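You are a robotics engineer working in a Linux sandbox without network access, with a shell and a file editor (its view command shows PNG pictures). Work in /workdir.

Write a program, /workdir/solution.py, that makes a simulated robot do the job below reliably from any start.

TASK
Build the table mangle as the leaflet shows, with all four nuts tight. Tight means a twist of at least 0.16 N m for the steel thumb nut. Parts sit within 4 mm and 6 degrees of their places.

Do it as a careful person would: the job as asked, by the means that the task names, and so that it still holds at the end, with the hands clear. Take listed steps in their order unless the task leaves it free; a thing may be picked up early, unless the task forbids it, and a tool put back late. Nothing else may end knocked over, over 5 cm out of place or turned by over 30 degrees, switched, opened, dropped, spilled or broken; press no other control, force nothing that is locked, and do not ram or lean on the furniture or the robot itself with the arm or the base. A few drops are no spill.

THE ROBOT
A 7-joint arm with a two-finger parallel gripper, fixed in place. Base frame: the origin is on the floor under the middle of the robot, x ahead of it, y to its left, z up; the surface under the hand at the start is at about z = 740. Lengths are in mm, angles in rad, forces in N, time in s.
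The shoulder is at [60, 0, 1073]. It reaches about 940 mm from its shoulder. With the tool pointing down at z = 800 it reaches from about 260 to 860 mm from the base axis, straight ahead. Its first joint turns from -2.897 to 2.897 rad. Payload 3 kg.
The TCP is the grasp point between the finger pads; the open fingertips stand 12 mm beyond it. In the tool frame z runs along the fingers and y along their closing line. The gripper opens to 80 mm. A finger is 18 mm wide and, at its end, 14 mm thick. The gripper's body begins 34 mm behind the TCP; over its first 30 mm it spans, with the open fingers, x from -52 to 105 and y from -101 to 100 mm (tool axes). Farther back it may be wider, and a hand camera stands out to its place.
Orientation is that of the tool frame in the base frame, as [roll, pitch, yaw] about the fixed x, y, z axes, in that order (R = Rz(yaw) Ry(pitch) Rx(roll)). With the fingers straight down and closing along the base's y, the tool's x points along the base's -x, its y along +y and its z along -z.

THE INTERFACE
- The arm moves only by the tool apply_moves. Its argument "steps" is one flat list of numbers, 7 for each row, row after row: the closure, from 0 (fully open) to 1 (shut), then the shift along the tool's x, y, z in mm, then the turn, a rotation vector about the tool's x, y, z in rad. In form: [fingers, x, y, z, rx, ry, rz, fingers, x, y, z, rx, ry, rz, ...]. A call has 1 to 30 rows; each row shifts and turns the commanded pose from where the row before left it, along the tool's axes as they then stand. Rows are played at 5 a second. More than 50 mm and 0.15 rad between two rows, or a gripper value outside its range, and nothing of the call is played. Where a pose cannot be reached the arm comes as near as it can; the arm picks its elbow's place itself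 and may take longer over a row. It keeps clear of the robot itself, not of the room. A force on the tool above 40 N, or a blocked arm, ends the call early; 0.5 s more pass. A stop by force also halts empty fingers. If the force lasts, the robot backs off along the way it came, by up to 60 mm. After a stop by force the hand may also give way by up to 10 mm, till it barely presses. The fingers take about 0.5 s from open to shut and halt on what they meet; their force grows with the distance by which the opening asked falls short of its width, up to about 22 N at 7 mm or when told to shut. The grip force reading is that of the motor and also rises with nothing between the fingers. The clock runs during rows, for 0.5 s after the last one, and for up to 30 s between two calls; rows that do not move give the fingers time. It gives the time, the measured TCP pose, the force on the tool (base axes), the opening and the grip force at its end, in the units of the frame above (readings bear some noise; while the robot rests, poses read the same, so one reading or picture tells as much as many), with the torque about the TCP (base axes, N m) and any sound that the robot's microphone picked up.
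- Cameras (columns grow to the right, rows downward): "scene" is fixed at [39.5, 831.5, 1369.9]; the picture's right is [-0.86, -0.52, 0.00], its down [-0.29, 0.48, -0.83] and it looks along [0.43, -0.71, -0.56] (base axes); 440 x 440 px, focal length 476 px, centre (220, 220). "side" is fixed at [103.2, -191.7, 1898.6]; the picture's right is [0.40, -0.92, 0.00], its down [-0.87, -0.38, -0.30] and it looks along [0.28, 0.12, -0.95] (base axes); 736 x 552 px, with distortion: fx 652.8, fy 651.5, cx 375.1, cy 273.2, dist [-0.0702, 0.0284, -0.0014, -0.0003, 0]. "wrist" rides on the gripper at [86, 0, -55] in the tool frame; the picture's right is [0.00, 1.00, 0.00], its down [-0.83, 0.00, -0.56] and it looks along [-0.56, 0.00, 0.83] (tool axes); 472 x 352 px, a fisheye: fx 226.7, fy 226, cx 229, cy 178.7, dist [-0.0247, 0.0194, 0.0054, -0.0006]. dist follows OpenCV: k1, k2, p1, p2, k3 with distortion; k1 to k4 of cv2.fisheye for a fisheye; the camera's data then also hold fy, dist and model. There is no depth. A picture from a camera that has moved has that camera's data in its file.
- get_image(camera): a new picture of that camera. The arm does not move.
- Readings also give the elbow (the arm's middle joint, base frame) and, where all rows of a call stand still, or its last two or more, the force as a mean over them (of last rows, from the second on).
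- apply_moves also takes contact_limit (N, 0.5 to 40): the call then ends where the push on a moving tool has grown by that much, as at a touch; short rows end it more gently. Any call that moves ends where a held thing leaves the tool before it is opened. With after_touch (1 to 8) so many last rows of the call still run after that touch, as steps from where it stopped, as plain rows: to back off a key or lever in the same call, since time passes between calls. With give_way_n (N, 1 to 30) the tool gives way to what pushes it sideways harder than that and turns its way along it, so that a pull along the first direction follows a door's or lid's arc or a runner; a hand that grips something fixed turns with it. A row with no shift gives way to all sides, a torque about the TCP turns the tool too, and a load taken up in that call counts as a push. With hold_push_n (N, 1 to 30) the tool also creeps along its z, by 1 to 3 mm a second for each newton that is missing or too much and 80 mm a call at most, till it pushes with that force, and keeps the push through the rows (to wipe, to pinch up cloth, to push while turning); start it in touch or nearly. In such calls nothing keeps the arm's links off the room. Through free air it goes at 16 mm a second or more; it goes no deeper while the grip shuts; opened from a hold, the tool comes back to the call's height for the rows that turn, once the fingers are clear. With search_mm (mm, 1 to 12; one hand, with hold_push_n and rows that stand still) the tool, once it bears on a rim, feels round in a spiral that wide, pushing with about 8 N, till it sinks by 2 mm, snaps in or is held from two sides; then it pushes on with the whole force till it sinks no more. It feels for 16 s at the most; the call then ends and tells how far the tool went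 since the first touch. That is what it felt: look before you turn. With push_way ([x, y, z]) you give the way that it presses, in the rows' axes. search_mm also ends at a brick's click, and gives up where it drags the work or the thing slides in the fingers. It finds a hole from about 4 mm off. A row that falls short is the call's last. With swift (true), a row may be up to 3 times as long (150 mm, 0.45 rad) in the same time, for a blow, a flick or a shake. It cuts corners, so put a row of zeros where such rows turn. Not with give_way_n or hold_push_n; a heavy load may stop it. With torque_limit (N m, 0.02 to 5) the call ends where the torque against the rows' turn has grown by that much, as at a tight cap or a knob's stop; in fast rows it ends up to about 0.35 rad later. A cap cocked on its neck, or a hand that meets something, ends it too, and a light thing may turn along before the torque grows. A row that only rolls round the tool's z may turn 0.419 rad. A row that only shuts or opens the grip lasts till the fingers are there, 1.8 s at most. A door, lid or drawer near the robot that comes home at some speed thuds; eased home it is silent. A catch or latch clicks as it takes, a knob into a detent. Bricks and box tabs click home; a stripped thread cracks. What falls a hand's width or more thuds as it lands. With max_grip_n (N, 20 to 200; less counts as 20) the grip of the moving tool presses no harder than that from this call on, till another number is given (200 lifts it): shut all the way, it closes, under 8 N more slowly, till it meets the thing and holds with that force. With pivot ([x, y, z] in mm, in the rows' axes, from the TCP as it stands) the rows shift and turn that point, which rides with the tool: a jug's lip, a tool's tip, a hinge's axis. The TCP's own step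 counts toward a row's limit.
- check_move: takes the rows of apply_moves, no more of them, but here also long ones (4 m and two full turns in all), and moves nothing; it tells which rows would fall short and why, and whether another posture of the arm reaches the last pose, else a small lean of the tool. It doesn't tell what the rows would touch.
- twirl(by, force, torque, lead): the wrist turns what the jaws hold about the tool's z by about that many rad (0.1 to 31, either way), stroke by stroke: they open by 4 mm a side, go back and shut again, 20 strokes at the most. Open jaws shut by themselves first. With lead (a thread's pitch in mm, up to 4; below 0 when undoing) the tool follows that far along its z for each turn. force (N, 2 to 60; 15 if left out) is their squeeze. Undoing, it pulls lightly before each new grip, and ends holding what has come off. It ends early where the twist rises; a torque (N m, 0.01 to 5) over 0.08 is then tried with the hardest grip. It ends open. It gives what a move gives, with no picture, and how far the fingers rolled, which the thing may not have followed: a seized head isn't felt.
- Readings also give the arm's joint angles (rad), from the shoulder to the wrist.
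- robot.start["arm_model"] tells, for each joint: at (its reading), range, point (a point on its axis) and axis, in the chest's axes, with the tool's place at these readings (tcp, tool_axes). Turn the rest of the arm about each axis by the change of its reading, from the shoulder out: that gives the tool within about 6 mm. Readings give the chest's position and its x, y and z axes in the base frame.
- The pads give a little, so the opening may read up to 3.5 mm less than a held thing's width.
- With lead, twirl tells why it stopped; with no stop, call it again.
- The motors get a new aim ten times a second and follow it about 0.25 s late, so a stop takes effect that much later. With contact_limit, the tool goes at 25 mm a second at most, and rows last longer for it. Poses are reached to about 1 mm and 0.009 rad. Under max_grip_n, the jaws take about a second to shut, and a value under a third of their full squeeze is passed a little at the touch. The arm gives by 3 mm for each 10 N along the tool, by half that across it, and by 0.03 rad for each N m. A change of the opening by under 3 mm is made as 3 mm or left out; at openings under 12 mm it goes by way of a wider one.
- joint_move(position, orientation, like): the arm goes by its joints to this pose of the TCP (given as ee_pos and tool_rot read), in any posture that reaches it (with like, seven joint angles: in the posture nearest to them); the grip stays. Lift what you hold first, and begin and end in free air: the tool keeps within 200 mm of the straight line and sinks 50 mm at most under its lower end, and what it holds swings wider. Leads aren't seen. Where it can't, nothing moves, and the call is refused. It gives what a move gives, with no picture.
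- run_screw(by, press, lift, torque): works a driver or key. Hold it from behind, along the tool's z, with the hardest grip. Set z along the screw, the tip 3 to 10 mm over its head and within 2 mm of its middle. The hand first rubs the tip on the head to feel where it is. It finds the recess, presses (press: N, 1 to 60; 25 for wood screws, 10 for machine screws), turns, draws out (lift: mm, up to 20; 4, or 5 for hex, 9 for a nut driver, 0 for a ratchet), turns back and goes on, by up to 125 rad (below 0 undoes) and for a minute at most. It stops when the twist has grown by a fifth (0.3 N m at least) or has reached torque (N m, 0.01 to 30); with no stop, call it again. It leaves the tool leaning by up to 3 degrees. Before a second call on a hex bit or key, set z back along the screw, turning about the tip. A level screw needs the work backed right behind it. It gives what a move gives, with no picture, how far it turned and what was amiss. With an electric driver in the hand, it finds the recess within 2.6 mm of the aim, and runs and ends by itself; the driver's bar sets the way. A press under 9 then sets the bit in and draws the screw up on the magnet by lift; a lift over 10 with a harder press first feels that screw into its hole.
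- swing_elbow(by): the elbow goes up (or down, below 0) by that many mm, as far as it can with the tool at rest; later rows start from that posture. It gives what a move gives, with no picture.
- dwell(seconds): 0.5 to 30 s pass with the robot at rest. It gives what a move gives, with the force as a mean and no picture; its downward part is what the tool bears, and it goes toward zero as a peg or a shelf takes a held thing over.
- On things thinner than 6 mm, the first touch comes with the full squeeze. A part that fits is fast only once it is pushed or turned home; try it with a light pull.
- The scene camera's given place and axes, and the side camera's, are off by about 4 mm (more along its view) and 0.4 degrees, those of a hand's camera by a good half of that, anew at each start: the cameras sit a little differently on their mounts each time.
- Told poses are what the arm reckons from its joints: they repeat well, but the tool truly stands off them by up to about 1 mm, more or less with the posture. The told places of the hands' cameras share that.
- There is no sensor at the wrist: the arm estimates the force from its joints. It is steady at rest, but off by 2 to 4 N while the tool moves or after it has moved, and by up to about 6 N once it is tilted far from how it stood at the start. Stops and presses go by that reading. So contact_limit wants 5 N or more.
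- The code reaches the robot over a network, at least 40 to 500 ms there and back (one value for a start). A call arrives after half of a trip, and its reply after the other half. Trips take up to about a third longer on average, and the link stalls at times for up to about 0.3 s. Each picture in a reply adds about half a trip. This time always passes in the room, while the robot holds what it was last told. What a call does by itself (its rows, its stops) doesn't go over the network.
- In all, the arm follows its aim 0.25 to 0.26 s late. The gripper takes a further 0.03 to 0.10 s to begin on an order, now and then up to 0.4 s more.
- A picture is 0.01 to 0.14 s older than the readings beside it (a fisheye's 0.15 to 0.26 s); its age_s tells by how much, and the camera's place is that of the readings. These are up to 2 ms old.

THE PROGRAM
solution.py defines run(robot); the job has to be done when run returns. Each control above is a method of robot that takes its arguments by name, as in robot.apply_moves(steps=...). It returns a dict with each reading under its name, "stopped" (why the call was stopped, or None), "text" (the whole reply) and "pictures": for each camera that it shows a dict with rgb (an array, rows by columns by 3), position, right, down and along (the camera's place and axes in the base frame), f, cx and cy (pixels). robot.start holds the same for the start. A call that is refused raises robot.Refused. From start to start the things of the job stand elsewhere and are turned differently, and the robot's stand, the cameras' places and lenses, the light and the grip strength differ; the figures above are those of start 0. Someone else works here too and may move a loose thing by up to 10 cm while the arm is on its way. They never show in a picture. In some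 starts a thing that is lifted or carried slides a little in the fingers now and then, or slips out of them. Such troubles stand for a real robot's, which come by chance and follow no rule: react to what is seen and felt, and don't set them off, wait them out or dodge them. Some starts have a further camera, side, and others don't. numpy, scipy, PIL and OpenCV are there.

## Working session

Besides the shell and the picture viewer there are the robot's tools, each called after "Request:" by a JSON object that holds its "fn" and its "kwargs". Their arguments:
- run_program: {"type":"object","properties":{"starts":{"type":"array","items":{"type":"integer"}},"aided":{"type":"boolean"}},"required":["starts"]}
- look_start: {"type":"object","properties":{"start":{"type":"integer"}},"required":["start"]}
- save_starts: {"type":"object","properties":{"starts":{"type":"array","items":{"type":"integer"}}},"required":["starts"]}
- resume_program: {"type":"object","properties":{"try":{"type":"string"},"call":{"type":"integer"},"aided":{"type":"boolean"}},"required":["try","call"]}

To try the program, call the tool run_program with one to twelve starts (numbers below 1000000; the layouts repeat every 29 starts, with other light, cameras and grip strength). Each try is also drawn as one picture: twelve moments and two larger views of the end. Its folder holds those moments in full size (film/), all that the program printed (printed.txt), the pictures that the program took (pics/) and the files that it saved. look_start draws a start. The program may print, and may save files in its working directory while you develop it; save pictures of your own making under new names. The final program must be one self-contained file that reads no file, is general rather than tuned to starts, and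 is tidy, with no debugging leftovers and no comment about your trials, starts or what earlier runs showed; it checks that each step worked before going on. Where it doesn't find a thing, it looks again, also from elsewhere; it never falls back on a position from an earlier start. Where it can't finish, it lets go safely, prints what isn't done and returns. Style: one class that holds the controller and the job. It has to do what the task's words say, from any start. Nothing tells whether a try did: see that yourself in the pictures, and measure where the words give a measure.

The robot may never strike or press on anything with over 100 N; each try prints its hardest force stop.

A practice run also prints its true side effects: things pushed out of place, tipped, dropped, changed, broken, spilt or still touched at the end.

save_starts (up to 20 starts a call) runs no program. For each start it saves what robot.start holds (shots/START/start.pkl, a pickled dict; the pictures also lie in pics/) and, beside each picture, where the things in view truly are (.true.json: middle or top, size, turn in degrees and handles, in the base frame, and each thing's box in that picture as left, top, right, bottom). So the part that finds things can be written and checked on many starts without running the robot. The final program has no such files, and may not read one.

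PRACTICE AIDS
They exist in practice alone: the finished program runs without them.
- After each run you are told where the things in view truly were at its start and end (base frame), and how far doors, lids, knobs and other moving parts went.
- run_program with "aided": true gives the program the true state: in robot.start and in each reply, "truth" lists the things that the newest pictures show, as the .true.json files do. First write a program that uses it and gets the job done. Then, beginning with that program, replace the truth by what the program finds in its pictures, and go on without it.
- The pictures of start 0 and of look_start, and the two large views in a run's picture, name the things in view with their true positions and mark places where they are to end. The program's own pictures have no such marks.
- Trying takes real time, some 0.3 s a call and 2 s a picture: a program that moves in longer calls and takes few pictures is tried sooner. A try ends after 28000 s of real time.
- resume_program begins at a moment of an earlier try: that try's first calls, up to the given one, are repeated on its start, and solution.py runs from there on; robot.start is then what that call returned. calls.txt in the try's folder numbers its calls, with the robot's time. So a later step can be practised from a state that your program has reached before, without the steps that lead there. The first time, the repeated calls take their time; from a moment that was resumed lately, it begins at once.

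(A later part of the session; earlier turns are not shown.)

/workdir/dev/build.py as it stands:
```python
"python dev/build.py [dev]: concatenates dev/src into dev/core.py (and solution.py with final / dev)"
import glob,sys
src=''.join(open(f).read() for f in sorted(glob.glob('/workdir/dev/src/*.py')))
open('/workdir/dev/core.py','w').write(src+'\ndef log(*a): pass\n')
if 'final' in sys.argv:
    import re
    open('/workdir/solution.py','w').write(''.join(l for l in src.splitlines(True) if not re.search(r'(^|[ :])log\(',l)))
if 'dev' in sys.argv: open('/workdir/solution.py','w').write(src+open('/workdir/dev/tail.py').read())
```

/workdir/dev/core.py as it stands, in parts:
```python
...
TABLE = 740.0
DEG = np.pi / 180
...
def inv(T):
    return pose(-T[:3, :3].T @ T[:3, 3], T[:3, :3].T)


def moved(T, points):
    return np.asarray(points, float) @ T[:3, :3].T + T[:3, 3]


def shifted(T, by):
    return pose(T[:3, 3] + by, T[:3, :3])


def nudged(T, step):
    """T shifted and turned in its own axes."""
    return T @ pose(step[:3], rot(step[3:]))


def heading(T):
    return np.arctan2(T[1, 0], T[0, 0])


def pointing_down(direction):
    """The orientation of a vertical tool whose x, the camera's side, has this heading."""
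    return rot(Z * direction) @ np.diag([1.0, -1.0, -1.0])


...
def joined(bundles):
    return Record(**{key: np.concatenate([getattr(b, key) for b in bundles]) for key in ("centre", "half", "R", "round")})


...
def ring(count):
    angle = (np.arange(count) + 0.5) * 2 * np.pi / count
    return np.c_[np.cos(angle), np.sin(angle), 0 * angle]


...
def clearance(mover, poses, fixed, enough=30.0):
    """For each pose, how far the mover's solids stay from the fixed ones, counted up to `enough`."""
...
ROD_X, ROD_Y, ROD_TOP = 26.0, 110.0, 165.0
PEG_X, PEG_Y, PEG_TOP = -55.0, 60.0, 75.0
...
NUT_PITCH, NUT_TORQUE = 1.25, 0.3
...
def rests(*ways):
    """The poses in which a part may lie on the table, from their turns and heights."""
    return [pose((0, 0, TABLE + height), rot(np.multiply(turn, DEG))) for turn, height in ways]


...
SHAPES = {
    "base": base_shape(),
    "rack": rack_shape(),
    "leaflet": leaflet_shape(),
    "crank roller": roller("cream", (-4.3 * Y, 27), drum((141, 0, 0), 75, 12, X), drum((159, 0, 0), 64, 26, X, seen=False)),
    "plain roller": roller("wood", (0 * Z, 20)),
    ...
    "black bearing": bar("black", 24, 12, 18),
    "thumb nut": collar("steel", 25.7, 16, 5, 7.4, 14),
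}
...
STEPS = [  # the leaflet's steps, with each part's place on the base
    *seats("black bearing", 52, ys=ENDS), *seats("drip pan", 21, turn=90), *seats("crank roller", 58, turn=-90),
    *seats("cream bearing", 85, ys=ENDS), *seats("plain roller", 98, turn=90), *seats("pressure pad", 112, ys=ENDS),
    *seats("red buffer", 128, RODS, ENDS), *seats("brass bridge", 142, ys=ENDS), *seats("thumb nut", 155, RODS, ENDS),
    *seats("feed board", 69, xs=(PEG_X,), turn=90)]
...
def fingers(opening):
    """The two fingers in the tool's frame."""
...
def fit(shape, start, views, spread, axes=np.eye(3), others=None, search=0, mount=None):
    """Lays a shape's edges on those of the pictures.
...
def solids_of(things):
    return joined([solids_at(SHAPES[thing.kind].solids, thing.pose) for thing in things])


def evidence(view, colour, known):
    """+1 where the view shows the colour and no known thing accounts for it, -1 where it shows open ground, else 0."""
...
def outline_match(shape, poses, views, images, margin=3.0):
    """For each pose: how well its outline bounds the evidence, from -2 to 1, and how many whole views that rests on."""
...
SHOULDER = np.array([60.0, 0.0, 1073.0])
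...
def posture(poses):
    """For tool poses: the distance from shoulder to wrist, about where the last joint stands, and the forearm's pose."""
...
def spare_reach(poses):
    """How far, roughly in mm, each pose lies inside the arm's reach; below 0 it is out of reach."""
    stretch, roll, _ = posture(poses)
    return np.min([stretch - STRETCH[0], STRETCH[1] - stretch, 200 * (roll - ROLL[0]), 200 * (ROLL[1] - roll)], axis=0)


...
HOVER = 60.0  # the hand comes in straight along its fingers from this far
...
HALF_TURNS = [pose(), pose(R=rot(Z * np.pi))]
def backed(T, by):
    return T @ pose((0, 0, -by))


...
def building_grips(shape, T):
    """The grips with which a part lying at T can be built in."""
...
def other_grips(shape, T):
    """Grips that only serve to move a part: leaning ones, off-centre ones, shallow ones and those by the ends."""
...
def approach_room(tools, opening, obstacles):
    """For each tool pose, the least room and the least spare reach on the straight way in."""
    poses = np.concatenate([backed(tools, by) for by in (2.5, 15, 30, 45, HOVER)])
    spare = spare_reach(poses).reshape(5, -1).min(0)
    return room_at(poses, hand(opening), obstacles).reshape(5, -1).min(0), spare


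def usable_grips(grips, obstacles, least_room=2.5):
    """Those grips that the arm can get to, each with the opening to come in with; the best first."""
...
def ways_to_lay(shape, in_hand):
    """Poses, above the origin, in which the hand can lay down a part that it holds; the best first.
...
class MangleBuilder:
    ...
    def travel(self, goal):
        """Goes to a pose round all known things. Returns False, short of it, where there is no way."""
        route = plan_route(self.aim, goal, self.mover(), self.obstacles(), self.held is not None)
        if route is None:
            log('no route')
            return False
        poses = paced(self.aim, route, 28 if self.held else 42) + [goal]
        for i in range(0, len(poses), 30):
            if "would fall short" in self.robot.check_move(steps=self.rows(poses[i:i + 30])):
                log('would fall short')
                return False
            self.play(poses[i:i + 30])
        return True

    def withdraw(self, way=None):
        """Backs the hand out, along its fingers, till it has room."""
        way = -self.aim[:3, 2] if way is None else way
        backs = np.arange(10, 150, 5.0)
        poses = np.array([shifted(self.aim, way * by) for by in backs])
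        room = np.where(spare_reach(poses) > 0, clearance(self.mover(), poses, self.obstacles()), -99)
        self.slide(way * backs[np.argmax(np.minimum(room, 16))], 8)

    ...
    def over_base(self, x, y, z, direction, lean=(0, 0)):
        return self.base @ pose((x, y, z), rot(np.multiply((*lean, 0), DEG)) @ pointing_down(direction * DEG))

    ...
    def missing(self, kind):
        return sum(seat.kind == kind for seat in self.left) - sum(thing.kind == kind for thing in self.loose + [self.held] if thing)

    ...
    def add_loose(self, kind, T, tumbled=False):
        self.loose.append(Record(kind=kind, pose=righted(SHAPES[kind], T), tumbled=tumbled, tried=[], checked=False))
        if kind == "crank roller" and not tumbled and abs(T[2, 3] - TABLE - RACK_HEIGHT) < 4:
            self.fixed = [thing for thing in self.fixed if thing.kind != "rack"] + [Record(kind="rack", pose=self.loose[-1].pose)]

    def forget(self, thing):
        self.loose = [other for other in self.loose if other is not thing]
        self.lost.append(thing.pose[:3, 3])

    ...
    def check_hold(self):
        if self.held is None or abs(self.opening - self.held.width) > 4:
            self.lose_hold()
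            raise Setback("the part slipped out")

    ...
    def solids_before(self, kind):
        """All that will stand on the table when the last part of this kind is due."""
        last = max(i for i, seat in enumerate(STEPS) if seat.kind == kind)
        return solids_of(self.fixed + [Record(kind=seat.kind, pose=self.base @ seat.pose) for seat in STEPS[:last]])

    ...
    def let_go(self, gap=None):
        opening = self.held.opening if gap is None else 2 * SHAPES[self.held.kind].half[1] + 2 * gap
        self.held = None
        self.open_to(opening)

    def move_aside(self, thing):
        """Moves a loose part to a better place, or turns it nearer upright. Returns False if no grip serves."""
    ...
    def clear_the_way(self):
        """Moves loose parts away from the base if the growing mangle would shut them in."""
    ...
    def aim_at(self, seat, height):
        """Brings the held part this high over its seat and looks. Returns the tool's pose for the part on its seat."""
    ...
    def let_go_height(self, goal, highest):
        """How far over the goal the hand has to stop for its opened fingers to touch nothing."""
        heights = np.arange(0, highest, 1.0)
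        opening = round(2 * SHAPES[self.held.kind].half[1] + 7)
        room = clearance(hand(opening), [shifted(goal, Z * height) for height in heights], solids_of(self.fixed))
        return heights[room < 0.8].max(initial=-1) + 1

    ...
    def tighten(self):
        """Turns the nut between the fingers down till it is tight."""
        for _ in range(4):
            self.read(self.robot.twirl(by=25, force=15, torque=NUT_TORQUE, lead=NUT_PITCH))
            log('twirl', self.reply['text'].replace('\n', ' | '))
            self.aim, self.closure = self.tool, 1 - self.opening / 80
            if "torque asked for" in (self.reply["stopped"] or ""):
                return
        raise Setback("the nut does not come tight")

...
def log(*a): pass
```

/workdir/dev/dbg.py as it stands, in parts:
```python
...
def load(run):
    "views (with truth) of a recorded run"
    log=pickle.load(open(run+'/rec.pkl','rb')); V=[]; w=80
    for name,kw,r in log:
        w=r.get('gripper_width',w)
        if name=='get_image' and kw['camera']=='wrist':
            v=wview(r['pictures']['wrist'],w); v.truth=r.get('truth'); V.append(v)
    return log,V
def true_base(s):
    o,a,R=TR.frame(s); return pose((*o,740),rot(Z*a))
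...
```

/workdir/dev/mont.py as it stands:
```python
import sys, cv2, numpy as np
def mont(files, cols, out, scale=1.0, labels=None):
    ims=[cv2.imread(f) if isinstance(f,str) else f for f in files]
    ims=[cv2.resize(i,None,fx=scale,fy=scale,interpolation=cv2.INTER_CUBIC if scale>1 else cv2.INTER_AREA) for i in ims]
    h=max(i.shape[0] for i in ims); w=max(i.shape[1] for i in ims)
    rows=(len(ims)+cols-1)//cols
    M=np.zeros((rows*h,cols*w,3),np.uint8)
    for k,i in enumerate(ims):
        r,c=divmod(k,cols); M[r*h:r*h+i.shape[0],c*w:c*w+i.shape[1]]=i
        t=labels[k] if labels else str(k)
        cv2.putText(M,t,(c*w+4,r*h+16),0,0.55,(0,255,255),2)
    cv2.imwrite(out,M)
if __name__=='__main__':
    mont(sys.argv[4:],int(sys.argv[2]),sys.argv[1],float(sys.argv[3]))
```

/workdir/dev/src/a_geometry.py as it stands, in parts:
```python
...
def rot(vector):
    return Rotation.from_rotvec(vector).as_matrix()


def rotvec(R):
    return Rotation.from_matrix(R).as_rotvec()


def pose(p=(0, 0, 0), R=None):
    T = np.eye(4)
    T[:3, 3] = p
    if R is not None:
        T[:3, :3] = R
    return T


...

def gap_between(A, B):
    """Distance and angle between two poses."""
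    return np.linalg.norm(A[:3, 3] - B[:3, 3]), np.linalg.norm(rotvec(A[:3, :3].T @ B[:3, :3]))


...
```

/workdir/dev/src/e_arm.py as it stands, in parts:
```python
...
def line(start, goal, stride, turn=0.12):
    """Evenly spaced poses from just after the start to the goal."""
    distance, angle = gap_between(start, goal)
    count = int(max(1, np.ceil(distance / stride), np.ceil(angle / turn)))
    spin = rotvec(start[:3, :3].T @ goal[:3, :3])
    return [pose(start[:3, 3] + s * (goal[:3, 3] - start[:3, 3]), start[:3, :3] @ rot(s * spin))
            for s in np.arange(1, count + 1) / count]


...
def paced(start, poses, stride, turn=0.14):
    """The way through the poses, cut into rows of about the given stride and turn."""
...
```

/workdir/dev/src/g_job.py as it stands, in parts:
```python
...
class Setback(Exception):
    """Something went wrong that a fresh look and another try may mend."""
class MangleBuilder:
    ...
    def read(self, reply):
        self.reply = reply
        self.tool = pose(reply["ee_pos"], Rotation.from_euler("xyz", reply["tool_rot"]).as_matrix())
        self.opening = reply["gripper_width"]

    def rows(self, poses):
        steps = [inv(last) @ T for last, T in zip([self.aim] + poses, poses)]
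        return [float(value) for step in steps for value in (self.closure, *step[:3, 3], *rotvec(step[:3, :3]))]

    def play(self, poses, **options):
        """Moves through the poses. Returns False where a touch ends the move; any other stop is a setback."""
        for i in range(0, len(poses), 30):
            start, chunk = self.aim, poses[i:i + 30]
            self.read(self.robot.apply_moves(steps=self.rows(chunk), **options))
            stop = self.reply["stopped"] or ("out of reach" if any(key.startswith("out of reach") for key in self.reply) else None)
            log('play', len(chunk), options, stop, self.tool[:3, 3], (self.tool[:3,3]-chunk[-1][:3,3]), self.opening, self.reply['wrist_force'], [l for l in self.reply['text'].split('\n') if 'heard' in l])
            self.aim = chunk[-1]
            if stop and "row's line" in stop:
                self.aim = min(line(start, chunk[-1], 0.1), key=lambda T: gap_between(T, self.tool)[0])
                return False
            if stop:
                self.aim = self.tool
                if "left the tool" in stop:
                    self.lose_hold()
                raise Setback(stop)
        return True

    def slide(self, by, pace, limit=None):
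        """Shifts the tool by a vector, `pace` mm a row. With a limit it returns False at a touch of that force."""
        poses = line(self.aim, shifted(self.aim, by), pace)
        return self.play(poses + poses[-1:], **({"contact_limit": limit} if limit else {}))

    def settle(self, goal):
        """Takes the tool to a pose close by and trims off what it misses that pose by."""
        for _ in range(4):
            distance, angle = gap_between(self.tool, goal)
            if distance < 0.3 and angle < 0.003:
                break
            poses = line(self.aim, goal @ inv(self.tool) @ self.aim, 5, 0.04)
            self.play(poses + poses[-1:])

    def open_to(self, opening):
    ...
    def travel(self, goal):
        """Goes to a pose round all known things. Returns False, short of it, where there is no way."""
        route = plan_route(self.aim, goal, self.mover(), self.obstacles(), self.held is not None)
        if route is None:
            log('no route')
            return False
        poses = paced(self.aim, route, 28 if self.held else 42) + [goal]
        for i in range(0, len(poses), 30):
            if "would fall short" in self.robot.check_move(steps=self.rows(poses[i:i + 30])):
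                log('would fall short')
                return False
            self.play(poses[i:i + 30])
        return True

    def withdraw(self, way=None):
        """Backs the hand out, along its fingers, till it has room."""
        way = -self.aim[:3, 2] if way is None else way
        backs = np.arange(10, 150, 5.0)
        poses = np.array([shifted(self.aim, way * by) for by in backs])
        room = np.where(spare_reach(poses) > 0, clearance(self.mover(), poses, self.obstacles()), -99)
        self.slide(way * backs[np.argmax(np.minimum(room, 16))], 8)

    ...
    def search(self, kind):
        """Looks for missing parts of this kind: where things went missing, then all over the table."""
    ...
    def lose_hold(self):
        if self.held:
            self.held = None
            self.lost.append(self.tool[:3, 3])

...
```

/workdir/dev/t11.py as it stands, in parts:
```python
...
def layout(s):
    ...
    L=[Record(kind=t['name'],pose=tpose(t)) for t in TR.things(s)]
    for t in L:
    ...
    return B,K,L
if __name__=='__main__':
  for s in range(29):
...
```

```bash
cd /workdir; cp dev/src/g_job.py dev/g_job_old.py; python - <<'E'
import re
p='dev/src/g_job.py'; s=open(p).read()
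def rep(a,b,cnt=1):
    global s
    assert s.count(a)>=1,a
    s=s.replace(a,b) if cnt==0 else s.replace(a,b,cnt)
def method(name,new):
    global s
    m=re.search(r'    def %s\(.*?(?=\n    def |\n    # ---|\n\ndef )'%name,s,re.S); assert m,name
    s=s[:m.start()]+new.strip('\n')+'\n'+s[m.end():]
method('play','''
    def play(self, poses, **options):
        """Moves through the poses. Returns False where a touch ends the move; any other stop is a setback."""
        for i in range(0, len(poses), 30):
            start, chunk = self.aim, poses[i:i + 30]
            self.read(self.robot.apply_moves(steps=self.rows(chunk), **options))
            stop = self.reply["stopped"] or next((key for key in self.reply if key.startswith("out of reach")), None)
            log('play', len(chunk), options, stop, self.tool[:3, 3], (self.tool[:3,3]-chunk[-1][:3,3]), self.opening, self.reply['wrist_force'], *[l for l in self.reply['text'].split('\\n') if 'heard' in l])
            if stop and "row's line" in stop:
                self.aim = min(line(start, chunk[-1], 0.1), key=lambda T: gap_between(T, self.tool)[0])
                return False
            if stop:
                self.aim = self.tool
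                if "left the tool" in stop:
                    self.lose_hold()
                raise Setback(stop)
            if i + 30 < len(poses) or chunk[-1] is start:
                self.aim = chunk[-1]
            else:  # half of what the arm misses its aim by is taken to be lasting
                self.aim = between(chunk[-1], self.tool, 0.5)
        return True
''')
method('slide','''
    def go(self, goal, pace, limit=None):
        """Moves straight to a pose, `pace` mm a row. With a limit it returns False at a touch of that force."""
        return self.play(line(self.aim, goal, pace, 0.05) + [goal], **({"contact_limit": limit} if limit else {}))
''')
method('settle','''
    def settle(self, goal):
        """Takes the tool to a pose close by and trims off what it misses that pose by."""
        for _ in range(3):
            self.go(goal, 8)
            distance, angle = gap_between(self.tool, goal)
            if distance < 0.7 and angle < 0.007:
                break
''')
method('open_to','''
    def open_to(self, opening, **options):
        closure = float(np.clip(1 - opening / 80, 0, 1))
        if abs(closure - self.closure) > 0.01:
            self.closure = closure
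            self.play([self.aim] * 3, **options)
''')
rep('paced(self.aim, route, 28 if self.held else 42) + [goal]','paced(self.aim, route, 28 if self.held else 42) + [goal] * 2')
rep('''        for i in range(0, len(poses), 30):
            if "would fall short" in self.robot.check_move(steps=self.rows(poses[i:i + 30])):
                log('would fall short')
                return False
            self.play(poses[i:i + 30])
        return True
''','''        for i in range(0, len(poses), 30):
            if "would fall short" in self.robot.check_move(steps=self.rows(poses[i:i + 30])):
                log('would fall short')
                return False
            self.play(poses[i:i + 30])
        return True
''')
rep('self.slide(way * backs[np.argmax(np.minimum(room, 16))], 8)','self.go(poses[np.argmax(np.minimum(room, 16))], 10)')
open(p,'w').write(s)
p='dev/src/a_geometry.py'; s=open(p).read()
rep('''def gap_between(A, B):''','''def between(A, B, share):
    return pose(A[:3, 3] + share * (B[:3, 3] - A[:3, 3]), A[:3, :3] @ rot(share * rotvec(A[:3, :3].T @ B[:3, :3])))


def gap_between(A, B):''')
open(p,'w').write(s)
p='dev/src/e_arm.py'; s=open(p).read()
rep('''    spin = rotvec(start[:3, :3].T @ goal[:3, :3])
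    return [pose(start[:3, 3] + s * (goal[:3, 3] - start[:3, 3]), start[:3, :3] @ rot(s * spin))
            for s in np.arange(1, count + 1) / count]
''','''    return [between(start, goal, share) for share in np.arange(1, count + 1) / count]
''')
open(p,'w').write(s)
E
cat > dev/ed.py <<'E'
"helpers for editing the sources: f=File('g_job'); f.rep(a,b); f.method(name,text); f.save()"
import re,glob
class File:
    def __init__(s,n): s.p=glob.glob('/workdir/dev/src/*%s*.py'%n)[0]; s.s=open(s.p).read()
    def rep(s,a,b,every=False):
        assert s.s.count(a)==1 or every and s.s.count(a),(s.s.count(a),a)
        s.s=s.s.replace(a,b); return s
    def method(s,name,new):
        m=re.search(r'    def %s\(.*?(?=\n    def |\n    # ---|\n\ndef |\Z)'%name,s.s,re.S); assert m,name
        s.s=s.s[:m.start()]+(new.strip('\n')+'\n' if new.strip() else '')+s.s[m.end()+(0 if new.strip() else 1):]; return s
    def func(s,name,new):
        m=re.search(r'^def %s\(.*?(?=\n\n\n|\Z)'%name,s.s,re.S|re.M); assert m,name
        s.s=s.s[:m.start()]+new.strip('\n')+s.s[m.end():]+('\n' if m.end()==len(s.s) else ''); return s
    def save(s): open(s.p,'w').write(s.s)
E
cat runs/017_start27/printed.txt | cut -c1-600; cat dev/truth.py; grep -n "row's line" runs/0*/printed.txt runs/0*/log.txt 2>/dev/null | head -2 | cut -c1-500
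```

```text
calls | 1008 | real 1233 cpu 139 | Setback: stopped in row 1: the force on the tool passed its limit at 40 N (the readings are from after the sto | Setback: stopped in row 1: the force on the tool passed its limit at 40 N (the readings are from after the sto | Setback: the drip pan cannot be taken up | Setback: the drip pan cannot be taken up | Setback: the drip pan cannot be taken up | Setback: the drip pan cannot be taken up | Setback: the drip pan cannot be taken up | Setback: the drip pan cannot be taken up | left ['drip pan', 'crank roller', 'cream bearing', 'cream bearing', 'plain roller
import json,glob,pickle,numpy as np
def things(s):
    th={}
    for f in glob.glob(f'/workdir/shots/{s%29}/pics/*.true.json'):
        for t in json.load(open(f))['things']: th[(t['name'],tuple(t['centre']))]=t
    return list(th.values())
def frame(s):
    "base origin (rod centre) and yaw, from the plain roller"
    t=[t for t in things(s) if t['name']=='plain roller'][0]; a=np.radians(t['yaw']+90)
    R=np.array([[np.cos(a),-np.sin(a)],[np.sin(a),np.cos(a)]])
    return np.array(t['centre'][:2])-R@np.array([-10,-386.]),a,R
runs/008_start0/printed.txt:28:crank in stopped in row 7: the force on the tool changed by as much as was asked; the commanded pose now lies on the row's line, as far along as the tool got [494.7, -15.4, 794.8] [3.14, 0.004, 1.567] F [-0.59, 0.4, -0.83] T [-0.01, 0.18, 0.35] w 39.0 21.6 t 122.2 []
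runs/008_start0/printed.txt:41:cream2 in stopped in row 25: the force on the tool changed by as much as was asked; the commanded pose now lies on the row's line, as far along as the tool got [494.3, -109.7, 847.4] [3.14, -0.002, -3.141] F [0.3, 1.8, -1.4] T [-0.14, 0.2, 0.32] w 23.7 22.2 t 182.9 []
```

```bash
cd /workdir; cat > /tmp/e1.py <<'E'
import sys; sys.path.insert(0,'/workdir/dev')
from ed import File
f=File('g_job')
f.rep('''        self.spots = []
''','''        self.outline = None  # the stretch of table that the kit was laid out on
''')
f.method('survey','''
    def survey(self, kinds, enough):
        """Looks the table over, from up to three sides, till `enough` holds for what is missing of each kind."""
        for spin, distance in ((180, 320), (300, 270), (90, 270)):
            if all(enough(kind) for kind in kinds):
                return
            views = []
            for x, y in ((-150, 160), (-150, 460), (90, 460), (90, 160), (90, -160), (90, -460), (-150, -460), (-150, -160)):
                views += self.look_at(moved(self.base, (x, y, 0)), distance, spin * DEG)
            self.take_stock(views)

    def take_inventory(self):
        self.survey(SHAPES, lambda kind: not self.missing(kind))
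        points = np.concatenate([moved(thing.pose, SHAPES[thing.kind].hull) for thing in self.fixed[:1] + self.loose])
        self.outline = ConvexHull(points[:, :2]).equations
''')
f.rep('''        for spin, distance in ((180, 300), (300, 270), (90, 270)):
            if not any(thing.kind == kind for thing in self.loose):
                self.survey(spin * DEG, distance)
''','''        self.survey([kind], lambda kind: any(thing.kind == kind for thing in self.loose))
''')
f.rep('''        self.play(line(self.aim, backed(tool, 38), 8, 0.05))
        self.settle(backed(tool, 38))
        if not self.slide(tool[:3, 2] * 33, 3, 12):
            raise Setback(f"the fingers met something at the {thing.kind}")
        self.settle(backed(tool, 5))
        self.slide(tool[:3, 2] * 5, 1.5, 10)
        self.open_to(0)
''','''        self.settle(backed(tool, 38))
        if not self.go(backed(tool, 5), 4, 12):
            raise Setback(f"the fingers met something at the {thing.kind}")
        self.go(tool, 1.5, 10)
        self.open_to(0, max_grip_n=20 if thing.kind == "red buffer" else 200)
''')
f.rep("self.slide(-tool[:3, 2] * 30, 8)","self.go(backed(tool, 30), 8)")
f.method('places','''
    def places(self, kind, in_hand, opening, near, most_turns, but=None):
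        """Poses in which a held part can be laid down on a free stretch of table, the nearest first."""
        shape, obstacles = SHAPES[kind], self.obstacles(but)
        spots = moved(self.base, list(itertools.product(range(-210, 240, 20), range(-540, 560, 20), [0])))[:, :2]
        spots = spots[np.argsort(np.linalg.norm(spots - near[:2], axis=1))]
        later = joined([obstacles, self.solids_before(kind)])
        for lay in ways_to_lay(shape, in_hand)[:2]:
            if lay.turns <= most_turns:
                yield from free_places(shape, lay, in_hand, opening, spots, self.outline, obstacles, later)
''')
f.rep('''        self.slide(-Z * 12, 1.5, 10)
        self.check_hold()''','''        self.go(tool, 1.5, 10)
        self.check_hold()''')
f.rep("self.slide(-tool[:3, 2] * HOVER, 8)","self.go(backed(tool, HOVER), 10)")
f.method('fetch','''
    def in_the_way(self, thing):
        """The loose parts that hinder that grip on a part which the fewest of them hinder."""
        shape, others = SHAPES[thing.kind], [other for other in self.loose if other is not thing]
        grips = usable_grips(building_grips(shape, thing.pose) + other_grips(shape, thing.pose), solids_of(self.fixed))
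        hindering = [[other for other in others if approach_room(grip.tool[None], grip.opening, solids_of([other]))[0][0] < 3]
                     for grip in grips[:12]]
        return min(filter(None, hindering), key=len, default=[])

    def fetch(self, kind):
        """Takes up a part of this kind with a grip that is fit for building."""
        for _ in range(6):
            if self.missing(kind):
                self.search(kind)
            things = [thing for thing in self.loose if thing.kind == kind]
            if not things:
                raise Setback(f"no {kind} was found")
            options = [(thing, grip) for thing in things for grip in self.grips(thing, building_grips)[:1]]
            if options:
                return self.take(*min(options, key=lambda option: option[1].cost))
            if not (any(self.move_aside(thing) for thing in things)
                    or any(self.move_aside(other) for thing in things for other in self.in_the_way(thing))):
                break
        for thing in things:
            self.forget(thing)
        raise Setback(f"the {kind} cannot be taken up")
''')
i=f.s.index('    def let_go_height(')
f.s=f.s[:i]+'''    def let_go_height(self, goal):
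        """How far over the goal the hand has to stop, lest its opened fingers or its wrist touch the mangle."""
        heights = np.arange(0, 40, 1.0)
        opening = round(2 * SHAPES[self.held.kind].half[1] + 7)
        room = clearance(fingers(opening), [shifted(goal, Z * height) for height in heights], solids_of(self.fixed))
        return max(heights[room < 1].max(initial=-1) + 1, TABLE + ROD_TOP - ROD_ROOM - goal[2, 3])

    def thread(self, seat):
        """Brings the held part down over the tips of its rods. Returns the tool's pose for the part on its seat."""
        entry = ROD_TOP - seat.pose[2, 3] + SHAPES[seat.kind].half[2]
        for offset in np.r_[[0 * Z], [0 * Z], 1.2 * ring(4)]:
            goal = shifted(self.aim_at(seat, entry + 14), offset)
            self.settle(shifted(goal, Z * (entry + 3)))
            if self.go(shifted(goal, Z * (entry - 6)), 1, 8):
                return goal
            self.go(shifted(goal, Z * (entry + 14)), 4)
        raise Setback(f"the {seat.kind} does not go on its rods")

    def put_on_rods(self, seat):
        goal = self.thread(seat)
        height = self.let_go_height(goal)
        log('  let go at', height)
        for offset in np.r_[[0 * Z], 0.9 * ring(4)]:
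            self.go(shifted(goal, offset + Z * (self.tool[2, 3] - goal[2, 3] + 2 * offset.any())), 1)
            if self.go(shifted(goal, offset + Z * height), 2.5, 12) or self.tool[2, 3] - goal[2, 3] < height + 2:
                break
        self.check_hold()
        self.let_go(3.5)

    def lay_in(self, seat):
        """Lowers the pan or a roller between the rods."""
        height = ROD_TOP + 14 - seat.pose[2, 3] + SHAPES[seat.kind].half[2]
        for lower in (26, 0):
            goal = self.aim_at(seat, height)
            self.settle(shifted(goal, Z * height))
            if not self.go(shifted(goal, Z * lower), 3 if lower else 1.5, 10) and self.tool[2, 3] - goal[2, 3] > 2.5:
                raise Setback(f"the {seat.kind} met something above its seat")
            height = lower
        self.check_hold()
        self.let_go(3.5)

    def screw_on(self, seat):
        goal = self.thread(seat)
        self.go(shifted(goal, Z * (THREAD_LENGTH - 1)), 0.7, 8)
        self.check_hold()
        self.held = None
        self.tighten()
        log('  nut height', self.tool[2, 3] - goal[2, 3])

    def tighten(self):
        """Turns the nut between the fingers down till it is tight."""
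        for _ in range(3):
            self.read(self.robot.twirl(by=22, force=15, torque=NUT_TORQUE, lead=NUT_PITCH))
            log('twirl', self.reply['stopped'], self.tool[:3, 3], self.opening, [l for l in self.reply['text'].split('\\n') if 'rolled' in l or 'heard' in l])
            self.aim, self.closure = self.tool, 1 - self.opening / 80
            if "torque asked for" in (self.reply["stopped"] or ""):
                return
        raise Setback("the nut does not come tight")

    def hook_on(self, seat):
        """Hooks the board on its pegs aslant, as the roller leaves no room for a finger behind it."""
        goal = self.aim_at(seat, 125)
        pivot = self.base @ pose((PEG_X, 0, PEG_TOP))
        board = inv(pivot) @ shifted(goal @ self.held.pose, Z * (PEG_TOP - seat.pose[2, 3] + SHAPES[seat.kind].half[2]))

        def aslant(angle, sunk, back=0):
            return backed(pivot @ pose((0, 0, -sunk), rot(-Y * angle * DEG)) @ board @ inv(self.held.pose), back)

        if not self.travel(aslant(24, 0, 50)):
            raise Setback("no way to the pegs")
        self.measure_hold(self.look())
        self.go(aslant(24, 0, 10), 4, 12)
        self.settle(aslant(24, 0, 8))
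        way = [aslant(*step) for step in ((24, -2), (24, 0), (23, 1.5), (22, 3), (20, 4), (18, 5))]
        self.play(paced(self.aim, way, 1, 0.02), contact_limit=12)
        self.check_hold()
        self.let_go(2)
        self.go(backed(self.aim, 50), 4)

    # ------------------------------------------------------------ checking

    def inspect(self, seat):
        """Looks at a seat. Returns the pose of the part on it or above it, or None."""
        shape, place = SHAPES[seat.kind], self.base @ seat.pose
        x, y, z = seat.pose[:3, 3]
        others = solids_of(self.fixed[:-1])
        free = shape.form in ("pan", "roller")
        spread = (1 + free, 1 + 2 * free, 3, 0.03 * (shape.half[0] > 50), 0.03 + 0.1 * (shape.form == "board"), 0.015 * free)
        rises = np.arange(0, 25 if shape.half[0] > 50 else ROD_TOP - z + shape.half[2] + 5, 6)
        self.open_to(80)
        for stand in ((min(x, 0) - 55, 0.4 * y, 235, 180), (x, y + 50, 235, 90), (x, y - 50, 235, 270)):
            if self.travel(self.over_base(*stand)):
                view = self.look()
                fits = [fit(shape, shifted(place, Z * rise), [view], spread, self.base[:3, :3], others) for rise in rises]
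                best = max(fits, key=lambda result: result.score + 0.05 * (result is fits[0]))
                log('  seat', *['%.2f' % f.score for f in fits], 'n%d' % best.count, (inv(self.base) @ best.pose)[:3, 3] - seat.pose[:3, 3], '%.1f deg' % (gap_between(best.pose, place)[1] / DEG), 'match', outline_match(shape, best.pose[None], [view], [evidence(view, shape.colour, self.fixed[:-1])]))
                if best.score > 0.45:
                    return best.pose
        return None

    def come_down(self, point, opening, limit):
        """Lowers the empty hand, between the rods if need be, to a point of the base's frame or to a touch."""
        self.open_to(opening)
        above = self.over_base(*point[:2], max(point[2], ROD_TOP) + 30, 180)
        if not self.travel(above):
            raise Setback("no way to the mangle")
        self.settle(above)
        return self.go(self.over_base(*point, 180), 2.5, limit)

    def press_down(self, seat):
        """Nudges a part that has caught on its rods or pegs down to its seat."""
        shape = SHAPES[seat.kind]
        self.come_down(seat.pose[:3, 3] + (-9 * (shape.form == "board"), 0, shape.half[2] + FINGERTIP), 13, 15)
        self.withdraw()

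    def tighten_at(self, T):
        """Grips the nut at T and turns it tight."""
        if not self.come_down(moved(inv(self.base), T[:3, 3]) + SHAPES["thumb nut"].grip + Z, 36, 10):
            raise Setback("the fingers met something at a nut")
        self.tighten()
        self.withdraw()

    def confirm(self, seat):
        """Makes sure that the part that was last let go is on its seat, or else counts it as loose again."""
        shape, place = SHAPES[seat.kind], self.base @ seat.pose
        self.fixed.append(Record(kind=seat.kind, pose=place))
        self.withdraw()
        for _ in range(4):
            T = self.inspect(seat)
            if T is not None and (np.array(gap_between(T, place)) < (3, 4 * DEG)).all():
                return
            if T is None or shape.form in ("pan", "roller"):
                break
            if seat.kind == "thumb nut":
                self.tighten_at(T)
            else:
                self.press_down(seat)
        self.fixed.pop()
        if T is None:
            self.lost.append(place[:3, 3])
        else:
            self.add_loose(seat.kind, T, True)
        raise Setback(f"the {seat.kind} is not on its seat")

    # ------------------------------------------------------------ the whole job

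    def build(self, seat):
        self.clear_the_way()
        self.fetch(seat.kind)
        ways = {"pan": self.lay_in, "roller": self.lay_in, "board": self.hook_on}
        install = self.screw_on if seat.kind == "thumb nut" else ways.get(SHAPES[seat.kind].form, self.put_on_rods)
        try:
            install(seat)
        except Setback:  # a part that slips out right over its seat may well have come to rest on it
            log('setback in install')
            if self.held or np.linalg.norm((self.tool - self.base @ seat.pose)[:2, 3]) > 65:
                raise
        self.confirm(seat)
        self.left.remove(seat)

    def recover(self):
        """Backs off, and lays down what the hand still holds."""
        if self.held:
            self.withdraw(Z)
            self.lay_aside()
        else:
            self.withdraw()

    def persist(self, action, *details):
        """Does an action, and after a setback tries it again, several times."""
        for attempt in range(8):
            try:
                if attempt:
                    self.recover()
                return action(*details)
            except (Setback, self.robot.Refused) as setback:
                log('SETBACK', setback)
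                trouble = setback
        raise Setback(trouble)

    def run(self):
        unchecked = [seat for seat in STEPS if seat.kind == "thumb nut"]
        try:
            self.persist(self.locate_base)
            self.persist(self.take_inventory)
            for seat in STEPS:
                log('STEP', STEPS.index(seat), seat.kind, 'clock', self.reply['clock'])
                self.persist(self.build, seat)
            while unchecked:
                self.persist(self.tighten_at, self.base @ unchecked[0].pose)
                unchecked.pop(0)
        except Setback as setback:
            print(f"Gave up: {setback}.")
            print("Not built in:", ", ".join(seat.kind for seat in self.left) or "nothing")
            print("Nuts not checked for tightness:", len(unchecked))
        with suppress(Setback, self.robot.Refused):
            self.recover()
            self.travel(self.over_base(-120, 0, 300, 180))


def run(robot):
    MangleBuilder(robot).run()
'''
f.rep("self.left.remove(seat)","self.left.pop(0)").rep("STEPS.index(seat)","len(STEPS) - len(self.left)")
f.save()
f=File('a_geo')
f.rep("import itertools\n","import itertools\nfrom contextlib import suppress\n").rep("from scipy.spatial.transform","from scipy.spatial import ConvexHull\nfrom scipy.spatial.transform").save()
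f=File('b_models')
f.rep("NUT_PITCH, NUT_TORQUE = 1.25, 0.3","NUT_PITCH, NUT_TORQUE, THREAD_LENGTH = 1.25, 0.3, 9.5\nFINGERTIP = 12.4\nROD_ROOM = 84.0  # the rods pass beside the palm till their tips are this far behind the TCP")
f.rep("(-12, 12.4)","(-12, FINGERTIP)").save()
f=File('f_grips')
f.func('free_places','''
def free_places(shape, lay, in_hand, opening, spots, outline, obstacles, later):
    """Poses at the spots, within an outline, where the hand can lay a part down and take it up again among `later` solids."""
    turned = np.array([pose(R=rot(Z * turn)) @ lay.pose for turn in np.arange(0, 360, 30) * DEG])
    overhang = (shape.hull @ np.swapaxes(turned[:, :2, :3], 1, 2) @ outline[:, :2].T).max(1) + outline[:, 2]
    for spot in spots:
        poses = pose((*spot, 0)) @ turned[(overhang + outline[:, :2] @ spot < 0).all(1)]
        poses = poses[clearance(shape.solids, poses, obstacles) >= 22 + 8 * (abs(lay.pose[2, 2]) < 0.995)]
        if len(poses):
            room, spare = approach_room(poses @ inv(in_hand), opening, obstacles)
            for i in np.argsort(np.abs(posture(poses @ inv(in_hand))[1] + 0.4)):
                rest = pose((*spot, 0), rot(Z * heading(poses[i]))) @ shape.rests[0]
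                if room[i] > 8 and spare[i] > 15 and usable_grips(building_grips(shape, rest), later, 8):
                    yield poses[i]
''')
f.rep('''    return [Record(tool=T @ turn''','''    elif shape.half[0] > 50:
        turns = [(pose(X * along) @ half, abs(along) / 8) for half in HALF_TURNS for along in (0, -18, 18, -36, 36)]
    return [Record(tool=T @ turn''')
f.save()
E
python /tmp/e1.py && cat > dev/dry.py <<'E'
"dry run of the planning logic on true layouts: no physics, perfect sight"
from dbg import *
from t11 import layout
VERB='-v' in sys.argv
def lg(*a):
    if VERB and a[0]!='play' or a[0] in('SETBACK','no route'): print('   ',*a)
core.log=lg
class Fake:
    class Refused(Exception): pass
    def __init__(s,T): s.T=T; s.w=80; s.rows=0; s.calls=0; s.start=s.reply(); s.start['pictures']={'wrist':dict(position=T[:3,3],right=X,down=Y,along=Z)}
    def reply(s): return dict(ee_pos=s.T[:3,3],tool_rot=Rotation.from_matrix(s.T[:3,:3]).as_euler('xyz'),gripper_width=s.w,stopped=None,text='',clock=s.rows*.2+s.calls*.7,wrist_force=0)
    def check_move(s,steps): return {}
    def twirl(s,**k): s.w=34; return {**s.reply(),'stopped':'torque asked for'}
    def apply_moves(s,steps,**k):
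        s.calls+=1
        for r in np.reshape(steps,(-1,7)):
            assert np.linalg.norm(r[1:4])<=50 and np.linalg.norm(r[4:])<=.15,r
            s.T=nudged(s.T,r[1:]); s.rows+=1; s.w=max(80*(1-r[0]),s.width if r[0]==1 else 0)
            if spare_reach(s.T)[0]<-1: print('    out of reach',s.T[:3,3],spare_reach(s.T))
        return s.reply()
class Dry(MangleBuilder):
    moves=0
    def locate_base(s): s.base=s.B; s.fixed=s.K
    def survey(s,*a):
        if not s.loose and len(s.left)==len(STEPS):
            for t in s.L: s.add_loose(t.kind,t.pose)
    def look(s): return Record(tool=s.tool)
    def look_at(s,*a): return []
    def take_stock(s,*a,**k): pass
    def measure_hold(s,v): pass
    def inspect(s,seat): s.open_to(80); s.travel(s.over_base(min(seat.pose[0,3],0)-55,.4*seat.pose[1,3],235,180)); return s.base@seat.pose
    def take(s,thing,grip): s.robot.width=grip.width; super().take(thing,grip)
    def lay_aside(s):
        s.moves.append(s.held.kind.split()[0]); n=len(s.lost); h=s.held; super().lay_aside()
        if len(s.lost)>n: p=s.lost.pop(); s.moves[-1]+='(tipped)'; T=backed(s.tool,-HOVER)@h.pose; s.add_loose(h.kind,pose((*p[:2],0),rot(Z*heading(T)))@SHAPES[h.kind].rests[0])
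core.refine=lambda kind,T,*a: Record(pose=T,merit=1.1,score=.8)
core.fit=lambda shape,T,*a,**k: Record(pose=T,score=.8,count=100)
def nuts(B,K,L,rng):
    while sum(t.kind=='thumb nut' for t in L)<4:
        T=B@pose((rng.uniform(-230,200),rng.uniform(-540,100),8))
        if 260<np.linalg.norm((T[:3,3]-SHOULDER)[:2])<800 and clearance(SHAPES['thumb nut'].solids,T,solids_of(K+L))[0]>25: L.append(Record(kind='thumb nut',pose=T))
if __name__=='__main__':
  for s in [int(a) for a in sys.argv[1:] if a.isdigit()] or range(29):
    t0=time.time(); B,K,L=layout(s); nuts(B,K,L,np.random.default_rng(s))
    r=Fake(B@pose((-20,0,300),pointing_down(np.pi))); j=Dry(r); j.B,j.K,j.L=B,[k for k in K if k.kind!='rack'],L; j.moves=[]; j.run()
    print(s,'left',len(j.left),j.moves,'rows',r.rows,'calls',r.calls,'%.0fs'%(time.time()-t0),flush=True)
E
time python dev/dry.py 27 0 2>&1 | tail -30
```

```text
27 left 0 ['thumb'] rows 2632 calls 353 18s
    out of reach [397.72   0.   896.5 ] [-6.06]
    out of reach [403.27   0.   885.64] [-22.24]
    out of reach [411.18   0.   877.49] [-26.69]
    out of reach [411.18   0.   877.49] [-26.69]
    out of reach [411.18   0.   877.49] [-26.69]
    out of reach [412.81   0.   873.83] [-24.27]
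    out of reach [414.43   0.   870.18] [-21.8]
    out of reach [416.06   0.   866.52] [-19.28]
    out of reach [417.69   0.   862.87] [-16.71]
    out of reach [419.31   0.   859.22] [-14.1]
    out of reach [420.94   0.   855.56] [-11.44]
    out of reach [422.57   0.   851.91] [-8.74]
    out of reach [424.19   0.   848.25] [-5.99]
    out of reach [425.82   0.   844.6 ] [-3.21]
    out of reach [420.24  -0.   867.74] [-2.46]
    out of reach [419.05  -0.   871.39] [-4.21]
    out of reach [417.86  -0.   875.05] [-5.9]
    out of reach [417.86  -0.   875.05] [-5.9]
    out of reach [416.32  -0.   879.81] [-8.02]
    out of reach [414.77  -0.   884.56] [-10.04]
    out of reach [414.77  -0.   884.56] [-10.04]
    out of reach [414.77  -0.   884.56] [-10.04]
    out of reach [414.77  -0.   884.56] [-10.04]
    out of reach [414.77  -0.   884.56] [-10.04]
0 left 0 ['feed', 'drip', 'thumb'] rows 2816 calls 379 22s
real	0m41.297s
user	0m36.708s
sys	0m4.752s
```

```bash
cd /workdir; cat > dev/t13.py <<'E'
from dbg import *
for s in range(29):
    B=true_base(s); p=moved(inv(B),SHOULDER); print(s,p[:2],'%.0f'%(heading(B)/DEG),end=' | ')
E
python dev/t13.py; echo; ls runs; for r in runs/011* runs/012* runs/013*; do echo $r; cut -c1-220 $r/printed.txt | tail -14; done
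```

```text
0 [-434.    0.] 0 | 1 [-451.23   42.51] -45 | 2 [-534.  -50.] 0 | 3 [-534.   50.] 0 | 4 [-484. -100.] 0 | 5 [-501.44  -92.55] 45 | 6 [-502.15  -42.35] 45 | 7 [-601.85    7.86] 45 | 8 [-451.94   -7.7 ] -45 | 9 [-551.64  107.56] 45 | 10 [-494.  290.] 90 | 11 [-434.   50.] 0 | 12 [-484. -100.] 0 | 13 [-484. -150.] 0 | 14 [-551.64  107.56] 45 | 15 [-501.44   57.36] 45 | 16 [-502.15  -42.35] 45 | 17 [-484.  -50.] 0 | 18 [-601.85   57.36] 45 | 19 [-601.85 -142.05] 45 | 20 [-651.35    7.86] 45 | 21 [-484.  -50.] 0 | 22 [-501.44  -92.55] 45 | 23 [-634.   50.] 0 | 24 [-434.   50.] 0 | 25 [-551.64    7.15] 45 | 26 [-501.44  157.77] 45 | 27 [-484.    0.] 0 | 28 [-551.64   42.51] -45 | 
003_start0
004_start0
005_start0
006_start0
007_start0
008_start0
009_start0
010_start0
011_start0
012_start0
013_start0
014_start116
014_start29
014_start58
014_start87
015_start200
015_start201
016_start200
016_start209
016_start213
016_start214
016_start216
016_start223
016_start225
017_start27
runs/011_start0
[1.204, -0.012, 0.058, 2.258, 0.787, 0.634, 0.136]
[-0.361, -0.387, 1.513, 2.21, 1.183, 0.925, 1.491]
[-0.208, 1.41, 1.742, 2.201, -1.272, 1.025, -1.691]
[-0.328, 0.464, 1.625, 2.311, -0.016, 0.459, -0.892]
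runs/012_start0
down stopped in row 3: th [384.4, -122.0, 863.5] [3.039, 0.004, 1.681] F [-3.2, 0.3, -2.2] w 67.8 [([365.0, -122.0, 747.0], -84.0, 0)]
grip None [386.1, -122.4, 863.4] [3.053, 0.007, 1.679] F [-1.45, 0.67, -1.24] w 0.0 [([365.0, -122.0, 747.0], -84.0, 0)]
a None [419.8, 0.3, 876.6] [2.821, 0.007, 1.581] F [-0.7, -2.0, -1.5] w 0.0 [([365.0, -122.0, 747.0], -84.0, 0)]
a None [433.0, -0.4, 836.6] [2.822, 0.007, 1.578] F [-1.49, -0.4, -1.65] w 0.0 [([365.0, -122.0, 747.0], -84.0, 0)]
20 -2 None [435.4, 0.2, 831.1] [2.822, 0.007, 1.578] F [-2.94, 0.08, -1.21] w 0.0 [([365.0, -122.0, 747.0], -84.0, 0)]
20 0 None [435.3, 0.1, 829.4] [2.822, 0.007, 1.578] F [-2.61, 0.39, -0.47] w 0.0 [([365.0, -122.0, 747.0], -84.0, 0)]
19 1.5 None [435.8, -0.5, 828.2] [2.838, 0.01, 1.579] F [-0.8, -0.16, -1.41] w 0.0 [([365.0, -122.0, 747.0], -84.0, 0)]
17 3 None [436.6, -0.4, 826.9] [2.869, 0.007, 1.582] F [0.32, 0.4, -1.3] w 0.0 [([365.0, -122.0, 747.0], -84.0, 0)]
15 4.5 None [437.1, -0.3, 825.3] [2.906, 0.007, 1.581] F [-0.92, -0.03, -0.57] w 0.0 [([365.0, -122.0, 747.0], -84.0, 0)]
14 6 None [437.5, -0.7, 823.9] [2.921, 0.007, 1.583] F [0.03, -0.16, -0.83] w 0.0 [([365.0, -122.0, 747.0], -84.0, 0)]
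13 7.5 None [437.6, -0.4, 822.4] [2.939, 0.005, 1.583] F [-0.73, -0.73, -1.25] w 0.0 [([365.0, -122.0, 747.0], -84.0, 0)]
open None [435.3, -0.1, 823.5] [2.942, 0.011, 1.578] F [-6.55, -0.43, -0.51] w 49.9 [([365.0, -122.0, 747.0], -84.0, 0)]
out None [434.1, -0.1, 836.7] [2.944, 0.011, 1.582] F [-1.05, 0.48, -1.66] w 51.5 [([365.0, -122.0, 747.0], -84.0, 0)]
out None [423.8, 0.4, 891.3] [2.944, 0.011, 1.582] F [-1.18, -0.33, -2.32] w 51.5 [([365.0, -122.0, 747.0], -84.0, 0)]
runs/013_start0
grip None [371.8, -189.6, 755.0] [-3.14, 0.003, 1.67] F [0.2, 0.57, -2.14] w 47.7 [([364.0, -122.0, 747.0], -84.0, 0)]
down None [302.3, -300.0, 759.0] [-3.14, 0.005, 1.67] F [0.02, 0.3, -0.14] w 67.8 [([302.0, -300.0, 747.0], -84.0, 0)]
grip None [302.3, -300.0, 759.0] [-3.14, 0.005, 1.67] F [-0.16, 0.49, 0.1] w 47.7 [([302.0, -300.0, 747.0], -84.0, 0)]
a None [412.0, 0.0, 877.2] [2.723, 0.005, 1.564] F [-0.1, -0.5, -1.9] w 47.7 [([417.0, 0.0, 866.0], -90.0, 24)]
a None [428.8, -0.2, 838.6] [2.723, 0.003, 1.564] F [-1.79, 1.1, -1.74] w 47.7 [([434.0, 0.0, 828.0], -90.0, 24)]
24 -2 None [432.1, -0.2, 833.4] [2.723, 0.003, 1.564] F [-0.67, 0.5, -2.14] w 47.7 [([437.0, 0.0, 823.0], -90.0, 24)]
24 0 None [431.9, -0.4, 832.6] [2.724, 0.007, 1.564] F [-3.71, 0.14, -0.14] w 47.7 [([437.0, 0.0, 822.0], -90.0, 24)]
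23 1.5 None [432.0, -0.2, 830.3] [2.738, 0.005, 1.564] F [-3.06, -0.42, -1.46] w 47.7 [([437.0, 0.0, 819.0], -90.0, 23)]
22 3 None [432.4, -0.4, 828.6] [2.759, 0.002, 1.564] F [-3.04, 0.1, -0.43] w 47.7 [([437.0, 0.0, 817.0], -90.0, 22)]
20 4 None [433.1, -0.4, 828.0] [2.796, 0.003, 1.564] F [-4.08, 1.44, -1.15] w 47.7 [([437.0, 0.0, 817.0], -90.0, 20)]
18 5 None [433.6, -0.3, 827.2] [2.826, 0.002, 1.564] F [-2.83, 0.99, -2.29] w 47.7 [([438.0, 0.0, 816.0], -90.0, 18)]
open None [434.4, -0.1, 827.3] [2.824, 0.002, 1.564] F [-0.13, 0.83, -1.37] w 51.5 [([439.0, -1.0, 809.0], -90.0, 0)]
out None [430.2, 0.0, 840.8] [2.826, 0.002, 1.564] F [-0.27, -0.69, -2.65] w 51.5 [([439.0, -1.0, 809.0], -90.0, 0)]
out None [413.0, -0.2, 893.4] [2.826, 0.002, 1.564] F [-0.13, -1.52, -1.02] w 51.5 [([439.0, -1.0, 809.0], -90.0, 0)]
```

```bash
cd /workdir; ls runs/013_start0; cat > dev/t13.py <<'E'
from dbg import *
import os
for f in glob.glob('runs/013_start0/*.pkl'):
    L=pickle.load(open(f,'rb')); print(f,type(L),len(L))
E
python dev/t13.py; tail -22 runs/013_start0/calls.txt | cut -c1-200
```

```text
calls.txt
film
film.png
log.pkl
pics
printed.txt
solution.py
runs/013_start0/log.pkl <class 'list'> 7
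287 476.9 s apply_moves
288 478.6 s apply_moves
289 479.0 s get_image
290 481.4 s apply_moves
291 483.6 s apply_moves
292 487.7 s apply_moves
293 490.0 s apply_moves
294 490.3 s get_image
295 493.2 s apply_moves
296 494.9 s apply_moves
297 496.5 s apply_moves
298 498.2 s apply_moves
299 499.9 s apply_moves
300 501.6 s apply_moves
301 501.9 s get_image
302 502.5 s get_image
303 504.3 s apply_moves
304 504.7 s get_image
305 507.8 s apply_moves
306 508.1 s get_image
307 510.8 s apply_moves
308 511.2 s get_image
```

```bash
cd /workdir; sed -i "s/if spare_reach(s.T)\[0\]<-1: print/if spare_reach(s.T)[0]<-1 and s.width!=48: print/; s/s.T=T; s.w=80;/s.T=T; s.w=80; s.width=0;/" dev/dry.py; export OMP_NUM_THREADS=1 OPENBLAS_NUM_THREADS=1; (python dev/dry.py $(seq 0 2 28) > /tmp/d0.txt 2>&1 &  sleep 2; python dev/dry.py $(seq 1 2 27) > /tmp/d1.txt 2>&1; wait); cat /tmp/d0.txt /tmp/d1.txt | cut -c1-150 | uniq -c | head -80
```

```text
      1 0 left 0 ['feed', 'drip', 'thumb'] rows 2816 calls 379 22s
      1 2 left 0 ['pressure', 'cream'] rows 2770 calls 366 23s
      1 4 left 0 ['feed', 'black', 'black', 'cream', 'pressure'] rows 2934 calls 400 22s
      1 6 left 0 ['black', 'cream', 'brass', 'thumb', 'thumb'] rows 2952 calls 399 26s
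      1 8 left 0 ['brass', 'pressure', 'feed'] rows 2846 calls 375 24s
      1 10 left 0 ['red', 'thumb', 'pressure', 'red', 'red', 'thumb'] rows 2958 calls 411 25s
      1 12 left 0 ['black', 'pressure', 'thumb'] rows 2752 calls 375 23s
      1     SETBACK the thumb nut cannot be taken up
      7     SETBACK no thumb nut was found
      1 Gave up: no thumb nut was found.
      1 Not built in: thumb nut, feed board
      1 Nuts not checked for tightness: 4
      1 14 left 2 ['cream', 'pressure', 'brass', 'thumb'] rows 2538 calls 342 36s
      1 16 left 0 ['black', 'cream', 'pressure', 'pressure', 'red', 'thumb'] rows 3007 calls 408 28s
      1     SETBACK the thumb nut cannot be taken up
      7     SETBACK no thumb nut was found
      1 Gave up: no thumb nut was found.
      1 Not built in: thumb nut, feed board
      1 Nuts not checked for tightness: 4
      1 18 left 2 ['red', 'feed', 'black', 'cream', 'cream'] rows 2730 calls 359 34s
      1 20 left 0 ['cream', 'pressure', 'red', 'thumb'] rows 2863 calls 386 23s
      1 22 left 0 ['brass', 'black', 'pressure', 'brass'] rows 2913 calls 390 20s
      1     no route
      1     SETBACK no way to the base with the drip pan
      1 24 left 0 ['drip', 'drip', 'red', 'thumb'] rows 2899 calls 389 22s
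      1 26 left 0 ['black', 'brass'] rows 2758 calls 367 23s
      1 28 left 0 ['cream', 'pressure', 'brass'] rows 2810 calls 375 20s
      1 1 left 0 ['feed', 'drip', 'red', 'thumb'] rows 2879 calls 389 29s
      1 3 left 0 ['red', 'thumb'] rows 2686 calls 365 21s
      1 5 left 0 ['drip', 'cream', 'pressure', 'thumb'] rows 2871 calls 387 24s
      1 7 left 0 ['drip', 'black', 'cream', 'pressure'] rows 2865 calls 390 26s
      1 9 left 0 ['brass', 'black', 'pressure', 'red', 'red', 'thumb'] rows 2986 calls 412 30s
      1 11 left 0 ['black', 'drip', 'thumb'] rows 2850 calls 378 26s
      1 13 left 0 ['brass', 'red', 'thumb'] rows 2866 calls 379 26s
      1 15 left 0 ['pressure', 'thumb'] rows 2724 calls 365 25s
      1 17 left 0 ['black', 'thumb', 'cream', 'cream', 'red'] rows 2959 calls 400 26s
      1 19 left 0 ['cream', 'black', 'cream', 'pressure', 'red'] rows 3000 calls 399 27s
      1 21 left 0 ['brass', 'pressure', 'red', 'thumb', 'feed'] rows 2923 calls 398 25s
      1 23 left 0 ['red', 'thumb', 'black', 'cream', 'pressure'] rows 2981 calls 399 18s
      1 25 left 0 ['black', 'black', 'pressure', 'brass'] rows 2906 calls 387 23s
      1 27 left 0 ['thumb'] rows 2632 calls 353 18s
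```

```bash
cd /workdir; python dev/build.py dev
```

```text
(no output)
```

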